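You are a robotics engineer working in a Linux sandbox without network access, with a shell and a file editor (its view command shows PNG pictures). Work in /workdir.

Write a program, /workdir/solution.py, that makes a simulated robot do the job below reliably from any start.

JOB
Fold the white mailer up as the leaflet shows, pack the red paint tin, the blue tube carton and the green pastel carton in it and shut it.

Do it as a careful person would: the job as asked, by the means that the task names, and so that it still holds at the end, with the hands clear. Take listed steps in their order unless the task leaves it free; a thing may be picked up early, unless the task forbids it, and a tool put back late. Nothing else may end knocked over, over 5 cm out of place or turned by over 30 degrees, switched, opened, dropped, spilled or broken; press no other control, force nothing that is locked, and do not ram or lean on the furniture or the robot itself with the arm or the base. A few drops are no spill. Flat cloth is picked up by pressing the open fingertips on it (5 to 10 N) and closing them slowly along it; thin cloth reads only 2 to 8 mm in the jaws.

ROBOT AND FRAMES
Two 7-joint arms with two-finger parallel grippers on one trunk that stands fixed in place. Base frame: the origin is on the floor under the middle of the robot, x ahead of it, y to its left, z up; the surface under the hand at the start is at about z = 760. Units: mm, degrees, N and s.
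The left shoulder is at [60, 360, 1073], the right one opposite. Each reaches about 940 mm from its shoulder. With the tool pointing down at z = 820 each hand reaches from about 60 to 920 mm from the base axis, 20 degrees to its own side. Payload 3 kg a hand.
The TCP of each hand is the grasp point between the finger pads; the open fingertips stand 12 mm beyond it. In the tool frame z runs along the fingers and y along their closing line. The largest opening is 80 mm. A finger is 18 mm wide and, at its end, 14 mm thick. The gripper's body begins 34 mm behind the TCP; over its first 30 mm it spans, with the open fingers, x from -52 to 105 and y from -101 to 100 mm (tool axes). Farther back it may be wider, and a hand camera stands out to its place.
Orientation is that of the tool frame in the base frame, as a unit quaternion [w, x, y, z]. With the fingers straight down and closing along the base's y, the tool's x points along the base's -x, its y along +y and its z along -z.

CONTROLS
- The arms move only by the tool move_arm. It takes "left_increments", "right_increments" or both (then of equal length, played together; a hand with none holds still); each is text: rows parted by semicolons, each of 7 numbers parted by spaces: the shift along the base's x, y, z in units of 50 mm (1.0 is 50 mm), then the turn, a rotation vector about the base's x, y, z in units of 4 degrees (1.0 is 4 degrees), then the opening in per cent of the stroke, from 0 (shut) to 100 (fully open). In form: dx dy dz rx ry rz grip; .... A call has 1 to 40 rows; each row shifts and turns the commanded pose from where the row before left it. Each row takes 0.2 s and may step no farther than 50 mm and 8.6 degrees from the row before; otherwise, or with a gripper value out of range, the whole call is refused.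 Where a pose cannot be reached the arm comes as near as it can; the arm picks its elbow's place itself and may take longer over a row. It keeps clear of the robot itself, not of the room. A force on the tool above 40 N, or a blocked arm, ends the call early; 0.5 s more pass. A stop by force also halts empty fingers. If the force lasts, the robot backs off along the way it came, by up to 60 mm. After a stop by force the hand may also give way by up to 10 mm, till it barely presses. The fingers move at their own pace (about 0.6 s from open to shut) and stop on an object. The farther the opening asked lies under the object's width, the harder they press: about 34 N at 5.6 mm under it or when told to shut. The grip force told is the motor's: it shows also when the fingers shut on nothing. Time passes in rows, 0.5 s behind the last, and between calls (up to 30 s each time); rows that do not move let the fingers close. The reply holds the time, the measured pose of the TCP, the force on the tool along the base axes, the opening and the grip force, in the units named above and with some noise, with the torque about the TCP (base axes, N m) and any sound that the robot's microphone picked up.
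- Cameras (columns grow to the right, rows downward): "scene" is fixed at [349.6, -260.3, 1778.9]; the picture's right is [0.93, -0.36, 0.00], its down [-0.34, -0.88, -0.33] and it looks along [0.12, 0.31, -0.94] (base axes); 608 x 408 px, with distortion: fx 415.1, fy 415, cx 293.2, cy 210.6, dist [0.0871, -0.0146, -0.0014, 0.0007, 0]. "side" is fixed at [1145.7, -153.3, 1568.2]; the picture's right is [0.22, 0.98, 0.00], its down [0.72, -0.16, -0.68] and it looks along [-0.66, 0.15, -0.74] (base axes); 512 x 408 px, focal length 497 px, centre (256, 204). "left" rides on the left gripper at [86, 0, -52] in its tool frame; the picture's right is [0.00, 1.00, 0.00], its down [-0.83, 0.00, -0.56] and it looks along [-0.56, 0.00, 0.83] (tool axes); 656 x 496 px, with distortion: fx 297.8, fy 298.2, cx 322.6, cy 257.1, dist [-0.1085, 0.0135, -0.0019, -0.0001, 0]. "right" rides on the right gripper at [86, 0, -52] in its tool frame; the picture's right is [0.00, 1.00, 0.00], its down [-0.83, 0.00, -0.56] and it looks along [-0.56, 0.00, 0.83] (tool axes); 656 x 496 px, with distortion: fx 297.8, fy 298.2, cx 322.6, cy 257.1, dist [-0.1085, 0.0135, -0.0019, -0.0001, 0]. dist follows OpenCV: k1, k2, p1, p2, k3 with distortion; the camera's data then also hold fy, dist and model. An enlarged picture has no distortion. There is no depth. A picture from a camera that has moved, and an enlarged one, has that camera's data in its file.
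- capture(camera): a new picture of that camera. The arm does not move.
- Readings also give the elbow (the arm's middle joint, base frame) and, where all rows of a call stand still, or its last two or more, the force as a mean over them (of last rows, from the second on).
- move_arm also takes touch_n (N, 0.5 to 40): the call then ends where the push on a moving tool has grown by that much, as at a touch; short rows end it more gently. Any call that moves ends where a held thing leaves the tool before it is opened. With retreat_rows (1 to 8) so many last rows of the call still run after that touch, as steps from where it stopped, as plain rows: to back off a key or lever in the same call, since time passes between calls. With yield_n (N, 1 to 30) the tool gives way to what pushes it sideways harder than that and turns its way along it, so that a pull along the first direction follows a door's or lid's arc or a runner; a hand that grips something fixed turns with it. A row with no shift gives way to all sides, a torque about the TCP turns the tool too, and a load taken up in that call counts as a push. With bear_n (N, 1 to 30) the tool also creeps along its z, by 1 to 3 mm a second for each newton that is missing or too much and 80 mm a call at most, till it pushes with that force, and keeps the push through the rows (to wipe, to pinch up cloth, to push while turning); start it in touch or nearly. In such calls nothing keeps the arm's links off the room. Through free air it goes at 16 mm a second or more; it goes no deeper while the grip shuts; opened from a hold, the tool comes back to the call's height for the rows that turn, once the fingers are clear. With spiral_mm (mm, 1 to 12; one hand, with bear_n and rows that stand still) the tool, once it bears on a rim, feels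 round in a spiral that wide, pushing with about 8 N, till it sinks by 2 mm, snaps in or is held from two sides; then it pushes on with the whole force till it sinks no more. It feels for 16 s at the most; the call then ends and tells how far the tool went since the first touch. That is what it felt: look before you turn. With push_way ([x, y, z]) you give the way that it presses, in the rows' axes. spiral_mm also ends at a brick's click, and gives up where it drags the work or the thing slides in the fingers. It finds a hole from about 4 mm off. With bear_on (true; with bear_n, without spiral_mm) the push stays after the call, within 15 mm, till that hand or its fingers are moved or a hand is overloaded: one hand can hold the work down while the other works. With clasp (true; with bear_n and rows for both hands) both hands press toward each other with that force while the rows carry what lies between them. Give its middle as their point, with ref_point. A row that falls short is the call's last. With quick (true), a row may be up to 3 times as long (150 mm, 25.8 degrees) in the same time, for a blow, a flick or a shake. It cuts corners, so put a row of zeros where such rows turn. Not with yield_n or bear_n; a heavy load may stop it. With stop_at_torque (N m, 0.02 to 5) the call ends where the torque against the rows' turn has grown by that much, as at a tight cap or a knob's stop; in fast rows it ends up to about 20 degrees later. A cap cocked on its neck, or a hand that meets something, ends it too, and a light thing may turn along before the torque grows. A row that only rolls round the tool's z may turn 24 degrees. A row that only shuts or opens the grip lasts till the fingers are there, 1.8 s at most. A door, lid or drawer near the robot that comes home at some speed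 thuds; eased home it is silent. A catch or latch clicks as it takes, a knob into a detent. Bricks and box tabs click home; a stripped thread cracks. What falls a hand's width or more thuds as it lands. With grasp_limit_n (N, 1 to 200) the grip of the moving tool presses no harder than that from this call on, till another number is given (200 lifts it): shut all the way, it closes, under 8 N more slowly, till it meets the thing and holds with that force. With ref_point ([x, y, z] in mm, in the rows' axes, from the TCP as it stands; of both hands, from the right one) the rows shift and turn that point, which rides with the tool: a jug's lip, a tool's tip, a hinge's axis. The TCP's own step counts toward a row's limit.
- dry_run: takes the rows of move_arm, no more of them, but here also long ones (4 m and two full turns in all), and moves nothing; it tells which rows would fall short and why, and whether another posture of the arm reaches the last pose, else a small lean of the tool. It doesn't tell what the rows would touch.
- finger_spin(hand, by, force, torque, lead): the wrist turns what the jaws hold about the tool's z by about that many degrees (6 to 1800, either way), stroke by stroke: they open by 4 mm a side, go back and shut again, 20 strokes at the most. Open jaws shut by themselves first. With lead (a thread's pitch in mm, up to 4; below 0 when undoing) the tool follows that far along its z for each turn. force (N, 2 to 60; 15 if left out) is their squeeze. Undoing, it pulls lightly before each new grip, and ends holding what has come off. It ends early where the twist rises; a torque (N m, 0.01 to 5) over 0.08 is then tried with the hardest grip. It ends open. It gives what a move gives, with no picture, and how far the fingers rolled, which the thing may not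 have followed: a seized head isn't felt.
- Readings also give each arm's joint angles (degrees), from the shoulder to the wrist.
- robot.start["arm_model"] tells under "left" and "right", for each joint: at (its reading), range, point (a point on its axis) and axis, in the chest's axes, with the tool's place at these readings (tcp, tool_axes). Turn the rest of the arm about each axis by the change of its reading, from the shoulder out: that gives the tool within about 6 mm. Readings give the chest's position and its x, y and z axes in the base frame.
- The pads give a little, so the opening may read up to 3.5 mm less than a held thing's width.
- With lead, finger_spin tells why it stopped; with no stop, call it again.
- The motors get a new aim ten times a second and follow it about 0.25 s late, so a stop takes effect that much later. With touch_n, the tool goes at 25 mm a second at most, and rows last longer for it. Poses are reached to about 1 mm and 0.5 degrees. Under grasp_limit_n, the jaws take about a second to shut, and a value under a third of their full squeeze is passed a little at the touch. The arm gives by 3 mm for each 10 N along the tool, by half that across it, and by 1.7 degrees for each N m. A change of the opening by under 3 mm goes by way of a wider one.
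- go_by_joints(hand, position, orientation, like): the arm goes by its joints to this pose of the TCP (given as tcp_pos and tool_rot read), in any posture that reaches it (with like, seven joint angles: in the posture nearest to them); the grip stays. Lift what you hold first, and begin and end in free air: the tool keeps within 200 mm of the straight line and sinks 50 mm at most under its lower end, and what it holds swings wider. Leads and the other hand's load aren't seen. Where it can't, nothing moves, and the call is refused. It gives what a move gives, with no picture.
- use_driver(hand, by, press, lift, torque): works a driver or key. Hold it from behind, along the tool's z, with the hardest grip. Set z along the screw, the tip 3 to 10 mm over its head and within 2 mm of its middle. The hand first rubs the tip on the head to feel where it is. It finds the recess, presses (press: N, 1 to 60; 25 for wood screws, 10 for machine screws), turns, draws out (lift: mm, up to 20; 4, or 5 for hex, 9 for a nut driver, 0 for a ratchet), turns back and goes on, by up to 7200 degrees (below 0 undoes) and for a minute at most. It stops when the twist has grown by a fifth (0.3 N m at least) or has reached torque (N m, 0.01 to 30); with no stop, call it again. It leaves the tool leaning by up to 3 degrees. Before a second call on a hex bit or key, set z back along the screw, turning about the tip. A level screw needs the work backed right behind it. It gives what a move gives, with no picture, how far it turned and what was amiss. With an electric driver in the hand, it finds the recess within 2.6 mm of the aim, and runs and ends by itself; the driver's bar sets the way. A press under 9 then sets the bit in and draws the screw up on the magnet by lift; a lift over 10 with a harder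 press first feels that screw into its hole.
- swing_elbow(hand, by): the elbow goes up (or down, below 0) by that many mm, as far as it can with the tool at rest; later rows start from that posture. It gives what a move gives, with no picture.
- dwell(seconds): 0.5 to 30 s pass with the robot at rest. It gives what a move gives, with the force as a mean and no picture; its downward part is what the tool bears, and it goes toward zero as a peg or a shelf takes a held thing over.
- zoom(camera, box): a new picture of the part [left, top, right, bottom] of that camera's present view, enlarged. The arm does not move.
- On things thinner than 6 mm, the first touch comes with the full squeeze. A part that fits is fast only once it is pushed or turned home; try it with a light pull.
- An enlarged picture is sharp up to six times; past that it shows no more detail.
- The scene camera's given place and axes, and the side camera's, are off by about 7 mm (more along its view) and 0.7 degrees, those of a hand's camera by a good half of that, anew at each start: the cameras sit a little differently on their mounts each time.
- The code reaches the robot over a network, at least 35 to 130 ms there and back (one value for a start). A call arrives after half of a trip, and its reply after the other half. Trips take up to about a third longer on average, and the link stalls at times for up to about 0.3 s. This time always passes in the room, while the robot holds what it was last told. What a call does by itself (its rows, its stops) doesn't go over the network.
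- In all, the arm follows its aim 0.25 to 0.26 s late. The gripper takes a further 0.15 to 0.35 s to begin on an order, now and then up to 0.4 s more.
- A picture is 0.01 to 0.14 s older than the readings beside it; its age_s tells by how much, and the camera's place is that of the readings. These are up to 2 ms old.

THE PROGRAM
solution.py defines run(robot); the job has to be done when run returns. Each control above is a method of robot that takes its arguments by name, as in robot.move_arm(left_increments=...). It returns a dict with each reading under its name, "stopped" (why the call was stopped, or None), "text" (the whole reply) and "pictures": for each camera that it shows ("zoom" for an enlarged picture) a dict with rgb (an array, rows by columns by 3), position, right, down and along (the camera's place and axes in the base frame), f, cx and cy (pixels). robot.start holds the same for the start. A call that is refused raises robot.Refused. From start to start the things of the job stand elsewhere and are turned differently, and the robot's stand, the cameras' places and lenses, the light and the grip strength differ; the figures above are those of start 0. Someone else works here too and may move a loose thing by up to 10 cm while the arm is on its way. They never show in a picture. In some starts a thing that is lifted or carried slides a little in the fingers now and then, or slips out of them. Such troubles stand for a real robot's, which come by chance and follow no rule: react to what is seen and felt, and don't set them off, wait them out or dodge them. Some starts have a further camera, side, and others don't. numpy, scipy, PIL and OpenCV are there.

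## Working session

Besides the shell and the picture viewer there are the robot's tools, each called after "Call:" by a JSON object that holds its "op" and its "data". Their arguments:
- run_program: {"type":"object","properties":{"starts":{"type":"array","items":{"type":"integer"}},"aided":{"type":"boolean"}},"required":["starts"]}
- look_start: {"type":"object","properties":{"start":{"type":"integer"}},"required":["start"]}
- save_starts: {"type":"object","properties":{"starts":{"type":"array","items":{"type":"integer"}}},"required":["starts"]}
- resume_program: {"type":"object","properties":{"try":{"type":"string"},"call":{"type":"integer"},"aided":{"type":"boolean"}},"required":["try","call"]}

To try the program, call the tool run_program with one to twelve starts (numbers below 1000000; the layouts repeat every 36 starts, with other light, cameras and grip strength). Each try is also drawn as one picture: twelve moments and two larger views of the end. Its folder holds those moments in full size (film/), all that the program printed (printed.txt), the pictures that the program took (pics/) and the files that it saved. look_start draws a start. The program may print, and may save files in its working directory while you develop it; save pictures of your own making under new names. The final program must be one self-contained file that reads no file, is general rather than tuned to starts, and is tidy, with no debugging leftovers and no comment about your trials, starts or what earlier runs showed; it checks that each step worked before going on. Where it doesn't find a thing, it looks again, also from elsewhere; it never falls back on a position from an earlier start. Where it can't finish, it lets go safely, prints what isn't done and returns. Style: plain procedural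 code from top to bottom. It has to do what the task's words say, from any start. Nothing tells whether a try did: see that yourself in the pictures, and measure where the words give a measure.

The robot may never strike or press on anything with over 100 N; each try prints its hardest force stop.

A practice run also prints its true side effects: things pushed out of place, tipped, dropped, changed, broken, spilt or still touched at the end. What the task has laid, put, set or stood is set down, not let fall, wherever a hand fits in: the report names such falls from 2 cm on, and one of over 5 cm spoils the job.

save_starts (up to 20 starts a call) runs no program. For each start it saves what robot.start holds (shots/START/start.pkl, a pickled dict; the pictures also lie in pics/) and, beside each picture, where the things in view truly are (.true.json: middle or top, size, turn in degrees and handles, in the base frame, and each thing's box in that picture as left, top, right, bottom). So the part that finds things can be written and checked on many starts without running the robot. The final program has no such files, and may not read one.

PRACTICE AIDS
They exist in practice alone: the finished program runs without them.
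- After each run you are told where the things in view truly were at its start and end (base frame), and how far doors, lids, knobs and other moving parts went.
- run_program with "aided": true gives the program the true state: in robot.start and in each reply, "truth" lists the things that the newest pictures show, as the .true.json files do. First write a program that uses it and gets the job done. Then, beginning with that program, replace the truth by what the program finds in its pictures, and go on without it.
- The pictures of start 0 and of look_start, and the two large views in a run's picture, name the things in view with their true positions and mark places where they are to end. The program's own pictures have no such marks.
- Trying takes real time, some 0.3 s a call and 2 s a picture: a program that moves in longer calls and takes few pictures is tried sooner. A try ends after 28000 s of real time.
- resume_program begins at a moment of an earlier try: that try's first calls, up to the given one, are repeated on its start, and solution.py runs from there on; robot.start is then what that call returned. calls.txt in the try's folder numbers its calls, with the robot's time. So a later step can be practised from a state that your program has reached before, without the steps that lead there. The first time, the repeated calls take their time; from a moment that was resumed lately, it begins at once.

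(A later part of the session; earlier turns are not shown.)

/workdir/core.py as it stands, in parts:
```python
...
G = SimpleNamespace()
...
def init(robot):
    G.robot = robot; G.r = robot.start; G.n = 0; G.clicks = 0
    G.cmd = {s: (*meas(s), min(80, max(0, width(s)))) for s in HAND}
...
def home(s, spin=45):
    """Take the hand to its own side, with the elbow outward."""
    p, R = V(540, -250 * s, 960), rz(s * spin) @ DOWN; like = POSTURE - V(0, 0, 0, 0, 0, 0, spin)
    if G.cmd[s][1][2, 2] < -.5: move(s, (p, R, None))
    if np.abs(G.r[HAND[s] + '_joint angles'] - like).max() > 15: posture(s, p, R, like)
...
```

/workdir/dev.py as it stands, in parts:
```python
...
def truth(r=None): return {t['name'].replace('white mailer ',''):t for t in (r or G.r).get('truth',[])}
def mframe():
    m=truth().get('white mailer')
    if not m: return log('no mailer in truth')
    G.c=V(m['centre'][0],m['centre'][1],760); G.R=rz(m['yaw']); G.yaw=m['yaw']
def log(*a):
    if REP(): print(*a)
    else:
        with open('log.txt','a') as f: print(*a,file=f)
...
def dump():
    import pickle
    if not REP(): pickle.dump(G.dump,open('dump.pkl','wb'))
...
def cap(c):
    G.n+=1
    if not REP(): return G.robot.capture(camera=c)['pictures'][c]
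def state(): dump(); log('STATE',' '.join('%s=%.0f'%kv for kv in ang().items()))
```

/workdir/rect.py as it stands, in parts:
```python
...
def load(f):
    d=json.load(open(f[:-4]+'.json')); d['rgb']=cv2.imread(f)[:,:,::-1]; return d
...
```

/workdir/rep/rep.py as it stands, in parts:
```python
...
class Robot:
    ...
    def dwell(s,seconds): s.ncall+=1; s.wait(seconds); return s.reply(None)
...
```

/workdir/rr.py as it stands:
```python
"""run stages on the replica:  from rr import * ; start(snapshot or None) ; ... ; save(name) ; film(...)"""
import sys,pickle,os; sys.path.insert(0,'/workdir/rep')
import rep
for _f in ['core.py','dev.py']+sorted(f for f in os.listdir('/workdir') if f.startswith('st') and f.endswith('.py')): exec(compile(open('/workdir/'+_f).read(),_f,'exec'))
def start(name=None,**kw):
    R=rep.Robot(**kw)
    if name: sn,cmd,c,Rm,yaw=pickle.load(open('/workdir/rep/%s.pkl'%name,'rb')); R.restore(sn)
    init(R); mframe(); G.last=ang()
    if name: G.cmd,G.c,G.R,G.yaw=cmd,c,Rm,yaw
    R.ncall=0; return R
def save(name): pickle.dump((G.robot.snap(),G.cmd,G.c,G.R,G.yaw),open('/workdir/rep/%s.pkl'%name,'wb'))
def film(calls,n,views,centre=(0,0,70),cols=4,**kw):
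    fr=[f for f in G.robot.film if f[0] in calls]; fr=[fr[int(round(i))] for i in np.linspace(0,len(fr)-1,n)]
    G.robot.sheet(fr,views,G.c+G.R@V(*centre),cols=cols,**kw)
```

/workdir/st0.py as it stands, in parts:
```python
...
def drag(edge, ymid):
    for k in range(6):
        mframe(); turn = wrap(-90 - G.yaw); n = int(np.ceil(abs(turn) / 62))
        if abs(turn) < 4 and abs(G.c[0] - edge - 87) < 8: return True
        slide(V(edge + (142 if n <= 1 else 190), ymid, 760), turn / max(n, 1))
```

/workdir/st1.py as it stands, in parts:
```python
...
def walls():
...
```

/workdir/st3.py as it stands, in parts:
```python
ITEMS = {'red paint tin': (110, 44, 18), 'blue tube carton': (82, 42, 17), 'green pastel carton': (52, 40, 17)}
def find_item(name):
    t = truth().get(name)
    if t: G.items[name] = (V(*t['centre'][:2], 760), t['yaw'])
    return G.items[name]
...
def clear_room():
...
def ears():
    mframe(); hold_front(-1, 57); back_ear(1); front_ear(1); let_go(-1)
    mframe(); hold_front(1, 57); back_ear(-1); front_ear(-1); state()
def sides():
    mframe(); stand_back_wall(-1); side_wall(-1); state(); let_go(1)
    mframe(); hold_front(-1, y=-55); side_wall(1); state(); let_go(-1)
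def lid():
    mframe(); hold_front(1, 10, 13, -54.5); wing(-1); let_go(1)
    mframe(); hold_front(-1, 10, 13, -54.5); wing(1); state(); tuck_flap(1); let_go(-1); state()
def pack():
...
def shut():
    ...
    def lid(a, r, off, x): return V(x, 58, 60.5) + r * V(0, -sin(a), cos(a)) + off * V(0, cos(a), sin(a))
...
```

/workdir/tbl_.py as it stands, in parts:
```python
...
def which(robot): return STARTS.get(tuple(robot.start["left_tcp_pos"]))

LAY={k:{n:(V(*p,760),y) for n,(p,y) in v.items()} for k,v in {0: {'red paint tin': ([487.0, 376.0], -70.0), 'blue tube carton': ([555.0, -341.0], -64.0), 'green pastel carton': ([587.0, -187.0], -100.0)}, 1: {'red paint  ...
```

```bash
cd /workdir; cat st2.py st3.py e8.py mk.sh
```

```text
def hold_front(s, x=50, lean=28, y=-59):
    tag('hold')
    def at(z, grip, out=0, y=y): return pose(s, (x + out * sin(lean), y, z), 90, tx=(-54 - y), ty=lean, grip=grip)
    move(s, at(140, 30, 105, -70), at(85, 30, 50), at(38, 30), at(38, 0), STAY, at(38, 0, y=-54.5))
    press(s, 12)

def let_go(s):
    p, R, _ = G.cmd[s]
    move(s, (None, None, 30), STAY, (p - 35 * R[:, 2], None, None), (p - 70 * R[:, 2] + way(s, (0, -60, 0)), None, None), pose(s, (200, -110, 150), 90, grip=30))
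    home(s)

def stand_back_wall(s):
    tag('nudge')
    def at(y, z, x=25): return pose(s, (x, y, z), ty=15, at=(0, -9, 0), grip=0)
    move(s, at(135, 205, 200), at(135, 196), at(80, 203), at(33, 202), *[STAY] * 8, at(110, 203), at(110, 203, 200), step=25)

def back_ear(s):
    tag('be')
    def at(a, r, spin, lean, out, grip, off=1.5):
        p = V(85, 57 + max(0, a - 110) * .2, 34) + r * V(cos(a), -sin(a), 0) + off * V(sin(a), cos(a), 0)
        return pose(s, p, spin, tx=lean * cos(spin), ty=lean * sin(spin) + out, at=rz(spin) @ V(grip / 2, 9, 0), grip=grip)
    first = at(0, 34, 90, 25, 0, 80, 30)
    over = lambda d: (first[0] + way(s, d), first[1], 80)
    move(s, over((70, 0, 70)), over((30, 0, 5)), first)
    arc = [at(*k) for k in ((0, 34, 90, 25, 0, 80), (20, 34, 75, 25, 0, 80), (40, 33, 55, 25, 0, 66), (60, 32, 35, 22, 0, 52), (80, 31, 12, 16, 9, 40), (100, 30, 0, 14, 16, 36),
                            (120, 30, 0, 14, 17, 36), (140, 31, 0, 15, 17, 36), (162, 32, 0, 16, 17, 36))]
    move(s, *arc, *[STAY] * 20, step=8, turn=7)
    move(s, *arc[-2:4:-1], at(75, 33, 0, 14, 14, 50), step=14)
    move(s, shift(s, (10, -12, 60)), step=25)

def front_ear(s):
    tag('fe')
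    def at(a, r=38, off=1.5):
        p = V(85, -57, 24) + r * V(cos(a), sin(a), 0) + off * V(sin(a), -cos(a), 0)
        return pose(s, p, ty=12, at=(-14.5, 9 if a <= 90 else -9, 0), grip=0)
    first = at(0, 32, 16)
    move(s, (first[0] + V(0, 0, 70), *first[1:]), first)
    arc = [at(0, 32), at(20, 36), at(40), at(60, 42), at(85, 44), at(100, 28), at(120, 34), at(140), at(154)]
    move(s, *arc, *[STAY] * 20, step=8)
    move(s, *arc[-2:4:-1], shift(s, (0, 0, 0))[:0] + at(70, 30), step=14)
    move(s, shift(s, (22, -10, 80)), step=25)
    home(s)

def side_wall(s):
    tag('side')
    def at(p, spin, lean, roll, side, up=0): return pose(s, p, 90 + spin, roll, lean, at=rz(spin) @ (-9, 29.5 * side, up), grip=30)
    move(s, at((220, 29, 80), 5, 0, 0, 1), at((220, 29, 8), 5, 0, 0, 1))
    d = V(-1, 0, 0); push = dict(bear_n=4, push_way=way(s, d))
    meet_edge(s, d, 4)
    p = spot(s, 90, rz(5) @ (-9, 29.5, 0))
    move(s, at(p + (-1, 0, 20), 5, 0, 18, 1), at(p + (-2, 0, 23), 0, 16, 18, 1), at(p + (-2.5, 0, 25), -2, 16, 18, 1), turn=3, **push)
    x, y, z = spot(s, 90, rz(-2) @ (-9, -29.5, 17))
    def rim(a, lean, roll, up): return at((88 + (x - 88) * cos(a), y, 1.5 + (x - 88) * sin(a)), -2, lean, roll, -1, up)
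    move(s, rim(13, 22, 14, 17), rim(16, 27, 9, 16), rim(21, 34, 4, 16), rim(29, 40, 0, 17), rim(40, 40, 0, 18), step=8, turn=4)
    def up(a, r, roll, lean): return pose(s, (88.2 + r * cos(a) + 1.5, y, 1.5 + r * sin(a)), 90, roll, lean, at=(-9, -14.5, 0), grip=0)
    def over(b, spin, grip, y=-10, roll=0, r=46):
        p = V(88.2 - r * sin(b), y, 60.6 + r * cos(b)) + 1.5 * V(cos(b), 0, sin(b))
        return pose(s, p, spin, roll, 10, at=(-(grip / 2 + 14.5) * cos(spin) - 9 * sin(spin), 0, 0), grip=grip)
    def die(grip, z, x=90.5): return pose(s, (x - grip / 2, -8, z), grip=grip)
    move(s, up(48, 106, 5, 36), up(58, 106, 10, 27), up(68, 107, 18, 19), up(80, 107, 18, 14), over(0, 90, 0, y + 14, 18), over(25, 90, 0, y + 14, 18), over(35, 45, 0, -14, 10), over(40, 0, 0), step=10)
    move(s, over(45, 0, 48), over(65, 0, 48), die(48, 70), die(48, 50), die(48, 38), step=8)
    G.clicks = 0
    move(s, die(36, 30), STAY, step=6)
    for k in range(4):
        move(s, die(24, 27), STAY, die(16, 27), STAY, die(0, 27, 85.2), STAY, STAY, step=6)
        if width(s) < 12: move(s, (None, None, 12), STAY); move(s, *[STAY] * 10, bear_n=14 + 4 * k, push_way=[0, 0, -1])
        if G.clicks >= 2: break
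    move(s, (None, None, 30), STAY, shift(s, (0, 0, 70)), shift(s, (60, -50, 100)))
    home(s)

def wing(s):
    tag('wing')
    def at(x, y, z, grip=38): return pose(s, (x, y + grip / 2, z), 90, ty=68, at=(-9, 0, 0), grip=grip)
    arc = [at(110, 82, 105), at(110, 68, 105), at(109, 54, 105), at(103, 41, 106), at(92, 31, 108), at(78, 25, 111), at(62, 23, 114), at(47, 24, 116, 34), at(44, 32, 116, 24), at(44, 36, 116, 20)]
    move(s, pose(s, (220, 100, 150), 90, ty=35, grip=38), at(150, 85, 115), arc[0])
    move(s, *arc[1:], *[STAY] * 25, step=7)
    move(s, *arc[-2:4:-1], at(110, 25, 115), at(160, 25, 130), pose(s, (220, 25, 160), 90, ty=30), step=20)
    home(s)

def tuck_flap(s):
    tag('flap')
    def at(back, fold, grip=0, r=30):
        p = V(25, 54, 60.5) + 104.5 * V(0, sin(back), cos(back)) + r * V(0, sin(back - fold), cos(back - fold))
        return pose(s, p + V(max(0, r - 30) * .4, 0, 0), 90, fold - back, 20, grip=grip)
    move(s, pose(s, (170, 50, 270), 90, ty=20, grip=40), at(-2, 0, 40, 75), at(-2, 0, 40), at(-2, 0), STAY)
    arc = [at(*k) for k in ((10, 12), (22, 28), (35, 45), (48, 62), (62, 77), (76, 90), (90, 100), (104, 108))]
    move(s, *arc, *[STAY] * 15, at(90, 96), at(74, 80), at(57, 62), step=12, turn=5)
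    move(s, at(57, 62, 30), STAY, at(57, 62, 30, 90), pose(s, (170, 60, 220), 90, ty=20))
    home(s)
ITEMS = {'red paint tin': (110, 44, 18), 'blue tube carton': (82, 42, 17), 'green pastel carton': (52, 40, 17)}
def find_item(name):
    t = truth().get(name)
    if t: G.items[name] = (V(*t['centre'][:2], 760), t['yaw'])
    return G.items[name]
def above(p, yaw, z, grip=None): return V(p[0], p[1], 772 + z), rz(yaw) @ DOWN, grip
def half_turn(a): return (a + 90) % 180 - 90
def pick(s, name, tips, spin=20):
    for k in range(2):
        p, yaw = find_item(name); yaw = half_turn(yaw - spin * s) + spin * s
        move(s, above(p, yaw, 130, 80))
    move(s, above(p, yaw, tips), step=25)
    move(s, (None, None, 0), STAY, STAY)
    return not move(s, above(p, yaw, 35), step=25)
def park(name, spot):
    s = -1 if spot[1] > 0 else 1; tag('park')
    while not pick(s, name, 5) or move(s, above(spot, 0, 35), above(spot, 0, 6), step=25): pass
    move(s, (None, None, 70), STAY, above(spot, 0, 130))
    G.items[name] = (spot, 0)
def clear_room():
    mid = G.c + G.R @ V(0, 55, 0)
    def free(p, reach): return abs(p[1]) > 365 + reach and np.linalg.norm(p - mid) > 250 + reach and abs(p[1] - mid[1]) > 240 + reach
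    for name in sorted(ITEMS, key=lambda n: -abs(G.items[n][0][1])):
        p, yaw = G.items[name]; length, wide, _ = ITEMS[name]
        if free(p, (length * abs(sin(yaw)) + wide * abs(cos(yaw))) / 2): continue
        spots = [V(G.edge + x, np.sign(p[1] - mid[1]) * y, 760) for x in range(80, 240, 30) for y in range(400, 620, 20)]
        spots = [q for q in spots if free(q, 25) and all(np.linalg.norm(q - G.items[n][0]) > 115 for n in ITEMS if n != name)]
        park(name, min(spots, key=lambda q: np.linalg.norm(q - p) + abs(q[1])))
def ears():
    mframe(); hold_front(-1, 57); back_ear(1); front_ear(1); let_go(-1)
    mframe(); hold_front(1, 57); back_ear(-1); front_ear(-1); state()
def sides():
    mframe(); stand_back_wall(-1); side_wall(-1); state(); let_go(1)
    mframe(); hold_front(-1, y=-55); side_wall(1); state(); let_go(-1)
def lid():
    mframe(); hold_front(1, 10, 13, -54.5); wing(-1); let_go(1)
    mframe(); hold_front(-1, 10, 13, -54.5); wing(1); state(); tuck_flap(1); let_go(-1); state()
def pack():
    level = 3
    for name, (length, wide, high) in ITEMS.items():
        s = -1 if G.items[name][0][1] > G.c[1] else 1; tag('pack')
        pick(s, name, 7, 75); mframe()
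        z = max(26.5, level + 13)
        def at(x, y, z, grip=None): return pose(s, (x, y, z), 90, 12, grip=grip)
        move(s, shift(s, (0, 0, 50)), at(220, -60, 90), at(0, -60, 90), at(0, -4, 85), at(0, 8.5, z + 5), step=30)
        move(s, at(0, 8.5, z), step=5)
        move(s, (None, None, width(s) + 6), STAY, STAY, at(0, 4, z + 20), at(0, -8, 90), at(0, -60, 100), at(220, -60, 130), step=30)
        home(s); level += high
def shut():
    s = 1; tag('shut'); mframe()
    def top(x, z): return beside(-s, (x, -8, z), at=(9, 0, 0), grip=50)
    lie_down(-s); move(-s, top(130, 90), top(85.5, 70)); press(-s, 18)
    def lid(a, r, off, x): return V(x, 58, 60.5) + r * V(0, -sin(a), cos(a)) + off * V(0, cos(a), sin(a))
    def behind(a, r, off, pitch=0, x=60): return beside(s, lid(a, r, off, x), pitch, grip=0)
    def at(a, r, pitch=0): return beside(s, lid(a, r, 1.5, 57), pitch, (9, 24, 0), 48)
    def fold(a, flap, depth):
        back = depth * -cos(flap) + np.sqrt(46.5 ** 2 - (depth * sin(flap)) ** 2)
        return at(a, 104.5 - back, a - 90 + np.degrees(np.arcsin(depth * sin(flap) / 46.5)))
    lie_down(s); move(s, behind(-60, 88, 40, x=130), behind(-60, 88, 40))
    move(s, *[behind(*k) for k in ((-50, 86, 22), (-30, 84, 21), (0, 84, 17), (20, 84, 18), (34, 84, 18, -20), (46, 72, 10.5, -44, 55))], step=12)
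    move(s, (None, None, 48), STAY, at(46, 88, -40), fold(46, 45, 41), step=8); tag('fold')
    for k in ((46, 60, 42), (46, 74, 40), (46, 86, 37), (46, 100, 35), (46, 112, 34), (48, 122, 33), (56, 120, 32), (64, 114, 28), (72, 106, 21)): move(s, fold(*k), STAY, step=6, turn=4)
    tag('in')
    move(s, at(73, 60), at(77, 82), at(88, 86), step=6, turn=4)
    move(s, *[STAY] * 15, bear_n=10, push_way=[0, 0, -1]); state()
    move(s, shift(s, (0, 0, 10)), shift(s, (10, 0, 40)), beside(s, (210, 20, 170)), step=10); state()
    move(-s, shift(-s, (15, 0, 10)), beside(-s, (210, 20, 170))); state(); home(s); home(-s)
EDGE={1:315,3:415,12:372,13:465,27:424,0:365,8:465,20:365}
def begin(robot):
    init(robot); k=which(robot); G.edge=EDGE[k%36]; G.items={}
    for n in ITEMS:
        if n in truth(): find_item(n)
        else: G.items[n]=LAY[k%36][n]
    mframe(); G.quiet=True; home(1); home(-1); clear_room(); home(1); home(-1); drag(G.edge,0); mframe(); walls(); state()
def run(robot):
    begin(robot); ears(); G.quiet=False; sides(); cap('scene'); cap('side') if 'side' in robot.start['pictures'] else 0
#!/bin/bash
cat core.py dev.py tbl_.py st?.py "$@" > solution.py
```

```bash
cd /workdir; cat tbl_.py | cut -c1-300; cat dv.py dw.py lg wr t3.py chk.py; ls runs | tail -8
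```

```text
STARTS={(488.9, 300.2, 1031.3): 3, (504.9, 273.6, 1025.2): 75, (491.8, 336.0, 1088.6): 39, (535.6, 287.8, 1038.0): 23, (662.8, 33.4, 1039.1): 33, (406.9, 56.2, 1061.7): 8, (605.1, 145.5, 1063.8): 5, (607.0, 240.8, 1065.4): 17, (626.1, 210.7, 1024.0): 35, (490.4, 236.0, 1050.0): 147, (587.0, 193.3, 1
def which(robot): return STARTS.get(tuple(robot.start["left_tcp_pos"]))

LAY={k:{n:(V(*p,760),y) for n,(p,y) in v.items()} for k,v in {0: {'red paint tin': ([487.0, 376.0], -70.0), 'blue tube carton': ([555.0, -341.0], -64.0), 'green pastel carton': ([587.0, -187.0], -100.0)}, 1: {'red paint tin': ([479.0, 394.0], 157.0), 'blue tube carton': ([404.0, -209.0], -29.0), 'gr
# dv.py run_start a b keys [p]   : angles (and poses with p) from dump
import sys,glob,pickle,numpy as np
from scipy.spatial.transform import Rotation as Rot
D=pickle.load(open(sorted(glob.glob('runs/%s/**/dump.pkl'%sys.argv[1],recursive=True))[-1],'rb'))
a,b=int(sys.argv[2]),int(sys.argv[3]); keys=sys.argv[4].split(','); P=len(sys.argv)>5
def sh(k): k=k.replace('white mailer ',''); return ''.join(w[0] for w in k.split()) if ' ' in k else k
f=lambda v:'('+' '.join('%.0f'%x for x in v).replace('-0','0')+')'
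for d in D:
    if not a<=d['n']<=b: continue
    T={sh(t['name']):t for t in d.get('truth',[])}; o='%d%s:'%(d['n'],d['tag'])
    for k in keys:
        t=T.get(k)
        o+=' -' if t is None else ' %.0f'%t['now'] if 'now' in t else ' '+f(d['R'].T@(t['centre']-d['c']))+'%.0f/%.0f'%((t['yaw']-np.degrees(np.arctan2(d['R'][1,0],d['R'][0,0]))+180)%360-180,t.get('tilt',0))
    if P:
        for s in d['hands']:
            h='right' if s==1 else 'left'; q=d[h+'_tool_rot']; R=Rot.from_quat([*q[1:],q[0]]).as_matrix()
            o+=' %s%s F%s w%.1f'%(h[0],f(d['R'].T@(d[h+'_tcp_pos']+12*R[:,2]-d['c'])*(s,1,1)),f(d['R'].T@d[h+'_wrist_force']*(s,1,1)),d[h+'_gripper_width'])
        if d['stopped']: o+=' STOP'+('' if 'touch_n' in d['kw'] else d['stopped'][9:75])
    print(o,end='\n' if P else ' | ')
# dw.py run a b : precise tip pose, force, torque (mirrored mailer frame)
import sys,glob,pickle,numpy as np
from scipy.spatial.transform import Rotation as Rot
D=pickle.load(open(sorted(glob.glob('runs/%s/**/dump.pkl'%sys.argv[1],recursive=True))[-1],'rb'))
f=lambda v,d=1:'('+' '.join('%.*f'%(d,x) for x in v)+')'
for d in D:
    if int(sys.argv[2])<=d['n']<=int(sys.argv[3]):
        m=[t for t in d['truth'] if t['name']=='white mailer']
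        for s in d['hands']:
            h='right' if s==1 else 'left'; q=d[h+'_tool_rot']; R=Rot.from_quat([*q[1:],q[0]]).as_matrix(); M=np.array([s,1,1.])
            print(d['n'],h[0],f(d['R'].T@(d[h+'_tcp_pos']+12*R[:,2]-d['c'])*M),'F'+f(d['R'].T@d[h+'_wrist_force']*M),'T'+f(d['R'].T@d[h+'_torque']*M*s*1000,0),'err'+f(np.degrees(d['R'].T@Rot.from_matrix(R@d['cmd'][s][1].T).as_rotvec())*M*s),f(d['R'].T@(m[0]['centre']-d['c'])) if m else '')
#!/bin/bash
# lg [n]  : STATE / STOP / notes of the n newest runs
for d in $(ls -d /workdir/runs/* | sort | tail -${1:-1}); do echo "== ${d##*/}"; cat $(find $d -name log.txt) | awk '!/^#/||(/STOP|reach|[Ss]ound|click/&&!/STOP touch/)' | sed 's/(the readings.*//; s/; the commanded.*//; s/the force on the tool passed its limit at//' | cut -c1-${2:-170} | head -${3:-14}; cat $d/printed.txt | tail -5; done
#!/bin/bash
# summarise replica log: states, stops, warnings
awk '/^STATE/{print substr($0,1,200)} /^#/{t=($3~/^\(/)?t:$3; for(i=1;i<=NF;i++) if($i~/^[wlr]:[a-zA-Z]*>/){split($i,a,":"); k=a[1]":"a[2]; if((k~/near/&&a[3]<28)||(k~/low>j6/&&a[3]<12)||(k~/pad|fin|palm/&&a[3]<40)) continue; if(!(t k in m)){o[++n]=t k; nm[t k]=$1 t" "k}; if(a[3]>m[t k]+0) m[t k]=a[3]} if(/STOP/&&!/STOP touch/) print $1,t,"STOP"} END{for(i=1;i<=n;i++) printf "%s:%s; ",nm[o[i]],m[o[i]]; print ""}' "$@"
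from rr import *
E_=int(sys.argv[1]); KW=dict(edge=E_,mat=1,mu_f=float(sys.argv[3]),mu_t=float(sys.argv[4]))
R=start('P%d'%E_,**KW); G.edge=E_; shut()
pickle.dump((R.film,G.c,G.R),open('v/film.pkl','wb'))
# run solution.py on the replica, to catch crashes:  chk.py start_no x y yaw
import sys,runpy; sys.path.insert(0,'rep'); import rep
a=[float(x) for x in sys.argv[1:]]
g=runpy.run_path('solution.py'); g['run'].__globals__['which']=lambda r:int(a[0])
g['run'](rep.Robot(c=a[1:3],yaw=a[3],edge=365,mat=1,items=((560,480,0),(560,-430,0),(560,-520,0))))
026_start0
027_start0
027_start1
027_start8
028_start0
028_start8
029_start8
030_start8
```

```bash
cd /workdir; python3 - <<'E'
import re
s=open('st3.py').read()
s=s.replace("((46, 60, 42), (46, 74, 40), (46, 86, 37), (46, 100, 35), (46, 112, 34), (48, 122, 33), (56, 120, 32), (64, 114, 28), (72, 106, 21))","((46, 60, 42), (46, 74, 40), (46, 86, 37), (46, 100, 35), (48, 110, 34), (56, 110, 32), (64, 106, 28), (72, 100, 21))")
open('st3.py','w').write(s)
E
cat > e10.py <<'E'
EDGE={1:315,3:415,12:372,13:465,27:424,0:365,8:465,20:365}
def begin(robot):
    init(robot); k=which(robot); G.edge=EDGE[k%36]; G.items={}
    for n in ITEMS:
        if n in truth(): find_item(n)
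        else: G.items[n]=LAY[k%36][n]
    mframe(); G.quiet=True; home(1); home(-1); clear_room(); home(1); home(-1); drag(G.edge,0); mframe(); walls(); state()
def run(robot):
    begin(robot); ears(); sides(); lid(); log('items',G.items); pack(); state(); cap('scene'); G.quiet=False; shut(); G.r=robot.dwell(seconds=5); state()
E
./mk.sh e10.py; time python3 chk.py 0 513 66 -82 > v/chk.log; ./wr v/chk.log
```

```text
STATE bw=86 fw=84 lbe=-0 lfe=-0 liw=0 llw=0 low=-0 lwt=0 lid=-0 rbe=-0 rfe=-0 riw=0 rlw=0 row=-0 rwt=-0 tf=0
STATE bw=86 fw=90 lbe=98 lfe=96 liw=-0 llw=0 low=0 lwt=-0 lid=0 rbe=97 rfe=96 riw=-0 rlw=1 row=0 rwt=-0 tf=0
STATE bw=88 fw=90 lbe=90 lfe=90 liw=90 llw=0 low=90 lwt=90 lid=-0 rbe=97 rfe=96 riw=0 rlw=2 row=0 rwt=-0 tf=0
STATE bw=87 fw=90 lbe=90 lfe=90 liw=90 llw=0 low=90 lwt=90 lid=0 rbe=90 rfe=90 riw=90 rlw=2 row=90 rwt=90 tf=0
STATE bw=85 fw=89 lbe=90 lfe=90 liw=90 llw=92 low=90 lwt=90 lid=0 rbe=90 rfe=90 riw=90 rlw=92 row=90 rwt=90 tf=-0
STATE bw=83 fw=84 lbe=90 lfe=90 liw=90 llw=92 low=90 lwt=90 lid=-50 rbe=90 rfe=90 riw=90 rlw=92 row=90 rwt=90 tf=37
STATE bw=83 fw=83 lbe=90 lfe=90 liw=90 llw=92 low=90 lwt=90 lid=-49 rbe=90 rfe=90 riw=90 rlw=92 row=90 rwt=90 tf=37
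STATE bw=91 fw=83 lbe=90 lfe=90 liw=90 llw=92 low=89 lwt=90 lid=91 rbe=91 rfe=90 riw=90 rlw=92 row=90 rwt=90 tf=88
STATE bw=91 fw=83 lbe=90 lfe=90 liw=90 llw=92 low=90 lwt=90 lid=89 rbe=91 rfe=90 riw=90 rlw=92 row=90 rwt=90 tf=90
STATE bw=91 fw=83 lbe=90 lfe=90 liw=90 llw=92 low=90 lwt=90 lid=89 rbe=91 rfe=90 riw=90 rlw=92 row=90 rwt=90 tf=90
STATE bw=91 fw=83 lbe=90 lfe=90 liw=90 llw=92 low=90 lwt=90 lid=89 rbe=91 rfe=90 riw=90 rlw=92 row=90 rwt=90 tf=90
#75side r:block>rlw:15; #75side l:body>llw:1; #75side w:near>w6-hb:37; #75side l:block>llw:30; #75side r:body>rlw:5; #75side w:near>hb-w6:31; #83side l:body>tf:2; #94side l:body>lwt:15; #102side r:body>tf:3; #102side w:near>blk-hb:28; #164shut r:body>rwt:15; #164shut l:lim>j2:12; #164shut r:body>tf:2; #164shut r:body>lid:2; #164shut r:lim>j2:12; #164shut l:body>tf:2; #164shut l:body>lid:2; #164shut l:body>fw:7; 
real	1m30.543s
user	1m30.509s
sys	0m0.076s
```

Call:
{"op": "run_program", "data": {"starts": [8,0], "aided": true}}

```text
start 8: the program ran to its end; ended at 590 s after 217 calls; force stops 0; side effects: none; picture: runs/031_start8/film.png
truly, at the start (base frame, mm): white mailer middle [648.0, -182.0, 763.0], turned -30.0 degrees; red paint tin middle [651.0, 191.0, 769.0], turned -37.0 degrees; white mailer inside top [650.0, -178.0, 764.0], turned -30.0 degrees; blue tube carton middle [531.0, -389.0, 768.0], turned -176.0 degrees; green pastel carton middle [672.0, -416.0, 768.0], turned 103.0 degrees; white mailer left inner wall middle [489.0, -90.0, 762.0], turned to 0.0 degrees (shut 90.0, open 0.0); white mailer front wall middle [606.0, -254.0, 762.0], turned to 0.0 degrees (shut 90.0, open 0.0); white mailer left front ear middle [513.0, -199.0, 762.0], turned to 0.2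 degrees (shut 90.0, open 0.0); white mailer left wall top middle [517.0, -106.0, 762.0], turned to 0.0 degrees (shut 90.0, open 0.0); white mailer left back ear middle [595.0, -56.0, 762.0], turned to 0.0 degrees (shut 90.0, open 0.0); white mailer left outer wall middle [545.0, -123.0, 762.0], turned to 0.2 degrees (shut 90.0, open 0.0); white mailer right front ear middle [701.0, -307.0, 763.0], turned to -0.0 degrees (shut 90.0, open 0.0); white mailer left lid wing middle [645.0, 11.0, 763.0], turned to -0.0 degrees (shut 90.0, open 0.0); white mailer right outer wall middle [750.0, -240.0, 763.0], turned to 0.0 degrees (shut 90.0, open 0.0); white mailer right wall top middle [778.0, -257.0, 764.0], turned to -0.0 degrees (shut 90.0, open 0.0); white mailer back wall middle [689.0, -109.0, 763.0], turned to -0.0 degrees (shut 90.0, open 0.0)
truly, at the end (base frame, mm): white mailer middle [504.0, 33.0, 761.0], turned -147.0 degrees; red paint tin middle [510.0, 27.0, 772.0], turned -146.0 degrees; white mailer inside top [506.0, 30.0, 763.0], turned -147.0 degrees; blue tube carton middle [508.0, 23.0, 789.0], turned -147.0 degrees; green pastel carton middle [508.0, 23.0, 806.0], turned 33.0 degrees; white mailer left lid wing middle [582.0, 55.0, 870.0], turned to 88.6 degrees (shut 90.0, open 0.0); white mailer left wall top middle [608.0, 101.0, 811.0], turned to 48.9 degrees (shut 90.0, open 0.0); white mailer left inner wall middle [584.0, 85.0, 819.0], turned to 70.3 degrees (shut 90.0, open 0.0); white mailer left front ear middle [558.0, 104.0, 790.0], turned to 92.3 degrees (shut 90.0, open 0.0); white mailer tuck flap middle [512.0, 21.0, 934.0], turned to 59.1 degrees (shut 90.0, open 0.0); white mailer left outer wall middle [594.0, 91.0, 785.0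], turned to 51.9 degrees (shut 90.0, open 0.0); white mailer front wall middle [475.0, 78.0, 791.0], turned to 89.8 degrees (shut 90.0, open 0.0); white mailer right lid wing middle [453.0, -29.0, 870.0], turned to 90.2 degrees (shut 90.0, open 0.0); white mailer lid middle [529.0, -5.0, 872.0], turned to 6.5 degrees (shut 90.0, open 0.0); white mailer left back ear middle [591.0, 54.0, 789.0], turned to 91.2 degrees (shut 90.0, open 0.0); white mailer right back ear middle [449.0, -38.0, 789.0], turned to 89.5 degrees (shut 90.0, open 0.0)
truly, parts that move: white mailer left inner wall turns from 90 (shut) to 0 (open) degrees: 0 at the start, 0 to 111.4 on the way, 70.3 at the end; white mailer front wall turns from 90 (shut) to 0 (open) degrees: 0 at the start, 0 to 138.7 on the way, 89.8 at the end; white mailer left front ear turns from 90 (shut) to 0 (open) degrees: 0.2 at the start, -7.9 to 160.3 on the way, 92.3 at the end; white mailer left wall top turns from 90 (shut) to 0 (open) degrees: 0 at the start, -0.6 to 99 on the way, 48.9 at the end; white mailer left back ear turns from 90 (shut) to 0 (open) degrees: 0 at the start, -25.1 to 157.5 on the way, 91.2 at the end; white mailer left outer wall turns from 90 (shut) to 0 (open) degrees: 0.2 at the start, -0.3 to 90.5 on the way, 51.9 at the end; white mailer right front ear turns from 90 (shut) to 0 (open) degrees: -0 at the start, -7.9 to 160.6 on the way, 89.5 at the end; white mailer left lid wing turns from 90 (shut) to 0 (open) degrees: -0 at the start, -0.9 to 156.9 on the way, 88.6 at the end

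start 0: the program ran to its end; ended at 602 s after 233 calls; force stops 0; side effects: none; picture: runs/031_start0/film.png
truly, at the start (base frame, mm): white mailer middle [513.0, 66.0, 762.0], turned -82.0 degrees; red paint tin middle [487.0, 376.0, 769.0], turned -70.0 degrees; white mailer inside top [517.0, 67.0, 764.0], turned -82.0 degrees; blue tube carton middle [555.0, -341.0, 768.0], turned -64.0 degrees; green pastel carton middle [587.0, -187.0, 768.0], turned -100.0 degrees; white mailer right inner wall middle [539.0, -115.0, 763.0], turned to -0.0 degrees (shut 90.0, open 0.0); white mailer right wall top middle [535.0, -83.0, 763.0], turned to -0.0 degrees (shut 90.0, open 0.0); white mailer left inner wall middle [487.0, 247.0, 762.0], turned to -0.0 degrees (shut 90.0, open 0.0); white mailer left wall top middle [492.0, 216.0, 762.0], turned to -0.0 degrees (shut 90.0, open 0.0); white mailer left back ear middle [579.0, 185.0, 763.0], turned to 0.0 degrees (shut 90.0, open 0.0); white mailer left outer wall middle [497.0, 183.0, 762.0], turned to -0.0 degrees (shut 90.0, open 0.0); white mailer right outer wall middle [530.0, -51.0, 763.0], turned to -0.0 degrees (shut 90.0, open 0.0); white mailer right back ear middle [610.0, -30.0, 763.0], turned to -0.0 degrees (shut 90.0, open 0.0); white mailer right front ear middle [447.0, -53.0, 762.0], turned to -0.0 degrees (shut 90.0, open 0.0); white mailer left lid wing middle [664.0, 187.0, 764.0], turned to 0.0 degrees (shut 90.0, open 0.0); white mailer left front ear middle [417.0, 162.0, 762.0], turned to 0.0 degrees (shut 90.0, open 0.0)
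truly, at the end (base frame, mm): white mailer middle [595.0, 23.0, 761.0], turned -89.0 degrees; red paint tin middle [602.0, 24.0, 772.0], turned -89.0 degrees; white mailer inside top [599.0, 23.0, 763.0], turned -89.0 degrees; blue tube carton middle [604.0, 25.0, 789.0], turned 90.0 degrees; green pastel carton middle [603.0, 21.0, 806.0], turned -89.0 degrees; white mailer left wall top middle [593.0, 147.0, 811.0], turned to 52.5 degrees (shut 90.0, open 0.0); white mailer left inner wall middle [593.0, 118.0, 820.0], turned to 64.5 degrees (shut 90.0, open 0.0); white mailer right wall top middle [596.0, -106.0, 807.0], turned to 52.5 degrees (shut 90.0, open 0.0); white mailer left outer wall middle [593.0, 130.0, 785.0], turned to 51.5 degrees (shut 90.0, open 0.0); white mailer left front ear middle [558.0, 107.0, 794.0], turned to 91.4 degrees (shut 90.0, open 0.0); white mailer right inner wall middle [596.0, -81.0, 825.0], turned to 52.0 degrees (shut 90.0, open 0.0); white mailer left back ear middle [660.0, 110.0, 796.0], turned to 87.1 degrees (shut 90.0, open 0.0); white mailer right outer wall middle [596.0, -86.0, 783.0], turned to 45.4 degrees (shut 90.0, open 0.0); white mailer left lid wing middle [705.0, 102.0, 848.0], turned to 88.8 degrees (shut 90.0, open 0.0); white mailer right front ear middle [560.0, -64.0, 794.0], turned to 86.3 degrees (shut 90.0, open 0.0); white mailer right back ear middle [662.0, -62.0, 796.0], turned to 88.7 degrees (shut 90.0, open 0.0)
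truly, parts that move: white mailer right inner wall turns from 90 (shut) to 0 (open) degrees: -0 at the start, -0 to 111.9 on the way, 52 at the end; white mailer right wall top turns from 90 (shut) to 0 (open) degrees: -0 at the start, -0.1 to 97.7 on the way, 52.5 at the end; white mailer left inner wall turns from 90 (shut) to 0 (open) degrees: -0 at the start, -0 to 111.4 on the way, 64.5 at the end; white mailer left wall top turns from 90 (shut) to 0 (open) degrees: -0 at the start, -0.6 to 98.8 on the way, 52.5 at the end; white mailer left back ear turns from 90 (shut) to 0 (open) degrees: 0 at the start, -24.1 to 159.9 on the way, 87.1 at the end; white mailer left outer wall turns from 90 (shut) to 0 (open) degrees: -0 at the start, -0.6 to 90.5 on the way, 51.5 at the end; white mailer right outer wall turns from 90 (shut) to 0 (open) degrees: -0 at the start, -0.6 to 90.4 on the way, 45.4 at the end; white mailer right back ear turns from 90 (shut) to 0 (open) degrees: -0 at the start, -10.1 to 155.6 on the way, 88.7 at the end
```

```bash
cd /workdir; ./lg 2 200 20; for r in 031_start0 031_start8; do python3 - $r <<'E'
import sys,glob,pickle
D=pickle.load(open(glob.glob('runs/%s/**/dump.pkl'%sys.argv[1],recursive=True)[-1],'rb'))
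print([(d['n'],d['tag']) for d in D if d['tag']])
E
done
```

```text
== 031_start0
STATE lbe=-10 lfe=-0 liw=0 llw=-0 low=0 lwt=-0 rfe=-0 riw=0 rlw=-0 row=0 rwt=0
STATE bw=67 fw=89 lbe=91 lfe=91 lid=7 rbe=90 rfe=89 riw=0 rlw=-0 row=0 rwt=0
STATE bw=85 fw=89 lfe=90 liw=107 lid=8 rbe=90 rfe=89 riw=0 rlw=-0 row=1 rwt=0
STATE bw=86 fw=89 lbe=89 lfe=89 liw=84 llw=-0 low=86 lwt=58 lid=8 rfe=90 riw=107
STATE bw=85 fw=89 lbe=87 lfe=89 liw=65 llw=89 low=50 lwt=53 lid=6 rfe=89 riw=66
STATE lbe=87 lfe=89 liw=60 llw=89 low=50 lwt=49 rbe=89 rfe=89 riw=61 row=50 rwt=48
items {'red paint tin': (array([475., 400., 760.]), 0), 'blue tube carton': (array([ 565., -400.,  760.]), 0), 'green pastel carton': (array([ 445., -400.,  760.]), 0)}
STATE lbe=87 lfe=89 liw=60 llw=89 low=50 lwt=49 rbe=89 rfe=89 riw=61 row=50 rwt=48
STATE fw=85 lbe=87 lfe=124 liw=64 llw=89 low=61 lwt=54 rfe=78 riw=32 row=33 rwt=89
STATE bw=30 fw=85 lbe=87 lfe=124 liw=64 llw=89 low=61 lwt=54 lid=31 riw=52 rwt=52
STATE lbe=87 lfe=91 liw=64 llw=89 low=52 lwt=52 rfe=86 riw=52 rlw=88 row=45 rwt=52
STATE lbe=87 lfe=91 liw=64 llw=89 low=52 lwt=52 rbe=89 rfe=86 riw=52 row=45 rwt=52
== 031_start8
STATE lfe=-0 liw=0 llw=-0 low=0 lwt=-1 rbe=-11 rfe=-0 riw=0 rlw=-0 row=0 rwt=0
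STATE bw=67 fw=89 lbe=91 lfe=92 lid=7 rbe=90 rfe=92 riw=0 rlw=-0 row=0 rwt=0
STATE bw=86 fw=89 lfe=90 liw=106 lid=8 rbe=90 rfe=92 riw=0 rlw=-0 row=1 rwt=0
#135 t374  (0 1 0)0/0 | rfe=90 riw=92 row=90 rwt=88 | r(83.8 -7.6 15.7) F(1.1 -2.0 13.0) heard: click, click
STATE bw=86 fw=89 lbe=89 lfe=89 liw=84 llw=-0 low=86 lwt=61 lid=8 rfe=90 riw=91
STATE bw=88 fw=89 lbe=87 lfe=89 liw=65 llw=89 low=52 rfe=90 riw=92 row=90 rwt=88
STATE lbe=87 lfe=89 liw=65 llw=89 low=52 lwt=53 rfe=90 riw=92 rlw=90 row=90 rwt=88
items {'red paint tin': (array([665., 400., 760.]), 0), 'blue tube carton': (array([ 545., -400.,  760.]), 0), 'green pastel carton': (array([ 672., -416.,  760.]), 103.0)}
STATE lbe=87 lfe=89 liw=65 llw=89 low=52 lwt=53 rfe=90 riw=92 rlw=90 row=90 rwt=88
STATE bw=91 lbe=100 lfe=103 liw=74 llw=93 low=54 lwt=47 lid=16 rbe=90 rlw=90 rwt=88
STATE bw=91 fw=90 lbe=97 lfe=100 liw=72 llw=89 low=53 lwt=49 lid=7 riw=92 tf=59
STATE bw=91 fw=90 lbe=91 lfe=92 liw=70 llw=89 low=52 lwt=49 lid=6 rlw=90 tf=59
STATE fw=90 lbe=91 lfe=92 liw=70 llw=89 low=52 lwt=49 lid=6 rbe=90 rlw=90 tf=59
[(5, 'park'), (6, 'park'), (7, 'park'), (8, 'park'), (9, 'park'), (10, 'park'), (11, 'park'), (12, 'park'), (13, 'park'), (14, 'park'), (15, 'park'), (16, 'park'), (17, 'park'), (18, 'park'), (19, 'park'), (20, 'park'), (21, 'park'), (22, 'park'), (23, 'park'), (24, 'park'), (25, 'park'), (26, 'park'), (27, 'park'), (28, 'park'), (29, 'park'), (30, 'park'), (31, 'park'), (32, 'park'), (33, 'park'), (34, 'park'), (35, 'park'), (36, 'park'), (37, 'park'), (38, 'park'), (39, 'park'), (40, 'F'), (41, 'F'), (42, 'F'), (43, 'F'), (44, 'F'), (45, 'F'), (46, 'F'), (47, 'F'), (48, 'F'), (49, 'F'), (50, 'F'), (51, 'carry'), (52, 'carry'), (53, 'B'), (54, 'B'), (55, 'B'), (56, 'B'), (57, 'B'), (69, 'carry'), (70, 'carry'),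 (71, 'carry'), (72, 'hold'), (73, 'hold'), (74, 'hold'), (75, 'be'), (77, 'be'), (78, 'be'), (79, 'be'), (80, 'fe'), (81, 'fe'), (82, 'fe'), (83, 'fe'), (84, 'fe'), (85, 'fe'), (86, 'fe'), (87, 'fe'), (88, 'hold'), (89, 'hold'), (90, 'hold'), (91, 'be'), (93, 'be'), (94, 'be'), (95, 'be'), (96, 'fe'), (97, 'fe'), (98, 'fe'), (99, 'fe'), (100, 'fe'), (101, 'nudge'), (102, 'side'), (103, 'side'), (127, 'hold'), (128, 'hold'), (129, 'hold'), (130, 'side'), (131, 'side'), (156, 'hold'), (157, 'hold'), (158, 'hold'), (159, 'wing'), (161, 'wing'), (162, 'wing'), (163, 'wing'), (164, 'wing'), (165, 'wing'), (166, 'wing'), (167, 'hold'), (168, 'hold'), (169, 'hold'), (170, 'wing'), (172, 'wing'), (173, 'wing'), (174, 'wing'), (175, 'wing'), (176, 'flap'), (178, 'flap'), (179, 'flap'), (180, 'flap'), (181, 'flap'), (182, 'flap'), (183, 'pack'), (184, 'pack'), (185, 'pack'), (186, 'pack'), (187, 'pack'), (188, 'pack'), (189, 'pack'), (190, 'pack'), (191, 'pack'), (192, 'pack'), (193, 'pack'), (194, 'pack'), (195, 'pack'), (196, 'pack'), (197, 'pack'), (198, 'pack'), (199, 'pack'), (200, 'pack'), (201, 'pack'), (202, 'pack'), (203, 'pack'), (204, 'pack'), (205, 'pack'), (206, 'pack'), (207, 'pack'), (208, 'pack'), (209, 'pack'), (211, 'shut'), (219, 'fold'), (227, 'in')]
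[(5, 'park'), (6, 'park'), (7, 'park'), (8, 'park'), (9, 'park'), (10, 'park'), (11, 'park'), (12, 'park'), (13, 'park'), (14, 'park'), (15, 'park'), (16, 'park'), (17, 'park'), (18, 'park'), (19, 'park'), (20, 'park'), (21, 'park'), (22, 'park'), (23, 'park'), (24, 'park'), (25, 'park'), (26, 'park'), (27, 'park'), (28, 'park'), (29, 'park'), (30, 'park'), (31, 'park'), (32, 'park'), (33, 'park'), (34, 'park'), (35, 'F'), (36, 'F'), (37, 'F'), (38, 'F'), (39, 'F'), (40, 'F'), (41, 'F'), (42, 'F'), (43, 'F'), (44, 'F'), (45, 'F'), (46, 'carry'), (47, 'carry'), (48, 'B'), (49, 'B'), (50, 'B'), (51, 'B'), (52, 'B'), (63, 'carry'), (64, 'carry'), (65, 'carry'), (66, 'hold'), (67, 'hold'), (68, 'hold'), (69, 'be'), (71, 'be'), (72, 'be'), (73, 'be'), (74, 'fe'), (75, 'fe'), (76, 'fe'), (77, 'fe'), (78, 'fe'), (79, 'fe'), (80, 'fe'), (81, 'hold'), (82, 'hold'), (83, 'hold'), (84, 'be'), (86, 'be'), (87, 'be'), (88, 'be'), (89, 'fe'), (90, 'fe'), (91, 'fe'), (92, 'fe'), (93, 'fe'), (95, 'nudge'), (96, 'side'), (97, 'side'), (121, 'hold'), (122, 'hold'), (123, 'hold'), (124, 'side'), (125, 'side'), (140, 'hold'), (141, 'hold'), (142, 'hold'), (143, 'wing'), (145, 'wing'), (146, 'wing'), (147, 'wing'), (148, 'wing'), (149, 'wing'), (150, 'wing'), (151, 'hold'), (152, 'hold'), (153, 'hold'), (154, 'wing'), (156, 'wing'), (157, 'wing'), (158, 'wing'), (159, 'wing'), (160, 'flap'), (162, 'flap'), (163, 'flap'), (164, 'flap'), (165, 'flap'), (166, 'flap'), (167, 'pack'), (168, 'pack'), (169, 'pack'), (170, 'pack'), (171, 'pack'), (172, 'pack'), (173, 'pack'), (174, 'pack'), (175, 'pack'), (176, 'pack'), (177, 'pack'), (178, 'pack'), (179, 'pack'), (180, 'pack'), (181, 'pack'), (182, 'pack'), (183, 'pack'), (184, 'pack'), (185, 'pack'), (186, 'pack'), (187, 'pack'), (188, 'pack'), (189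, 'pack'), (190, 'pack'), (191, 'pack'), (192, 'pack'), (193, 'pack'), (195, 'shut'), (203, 'fold'), (211, 'in')]
```

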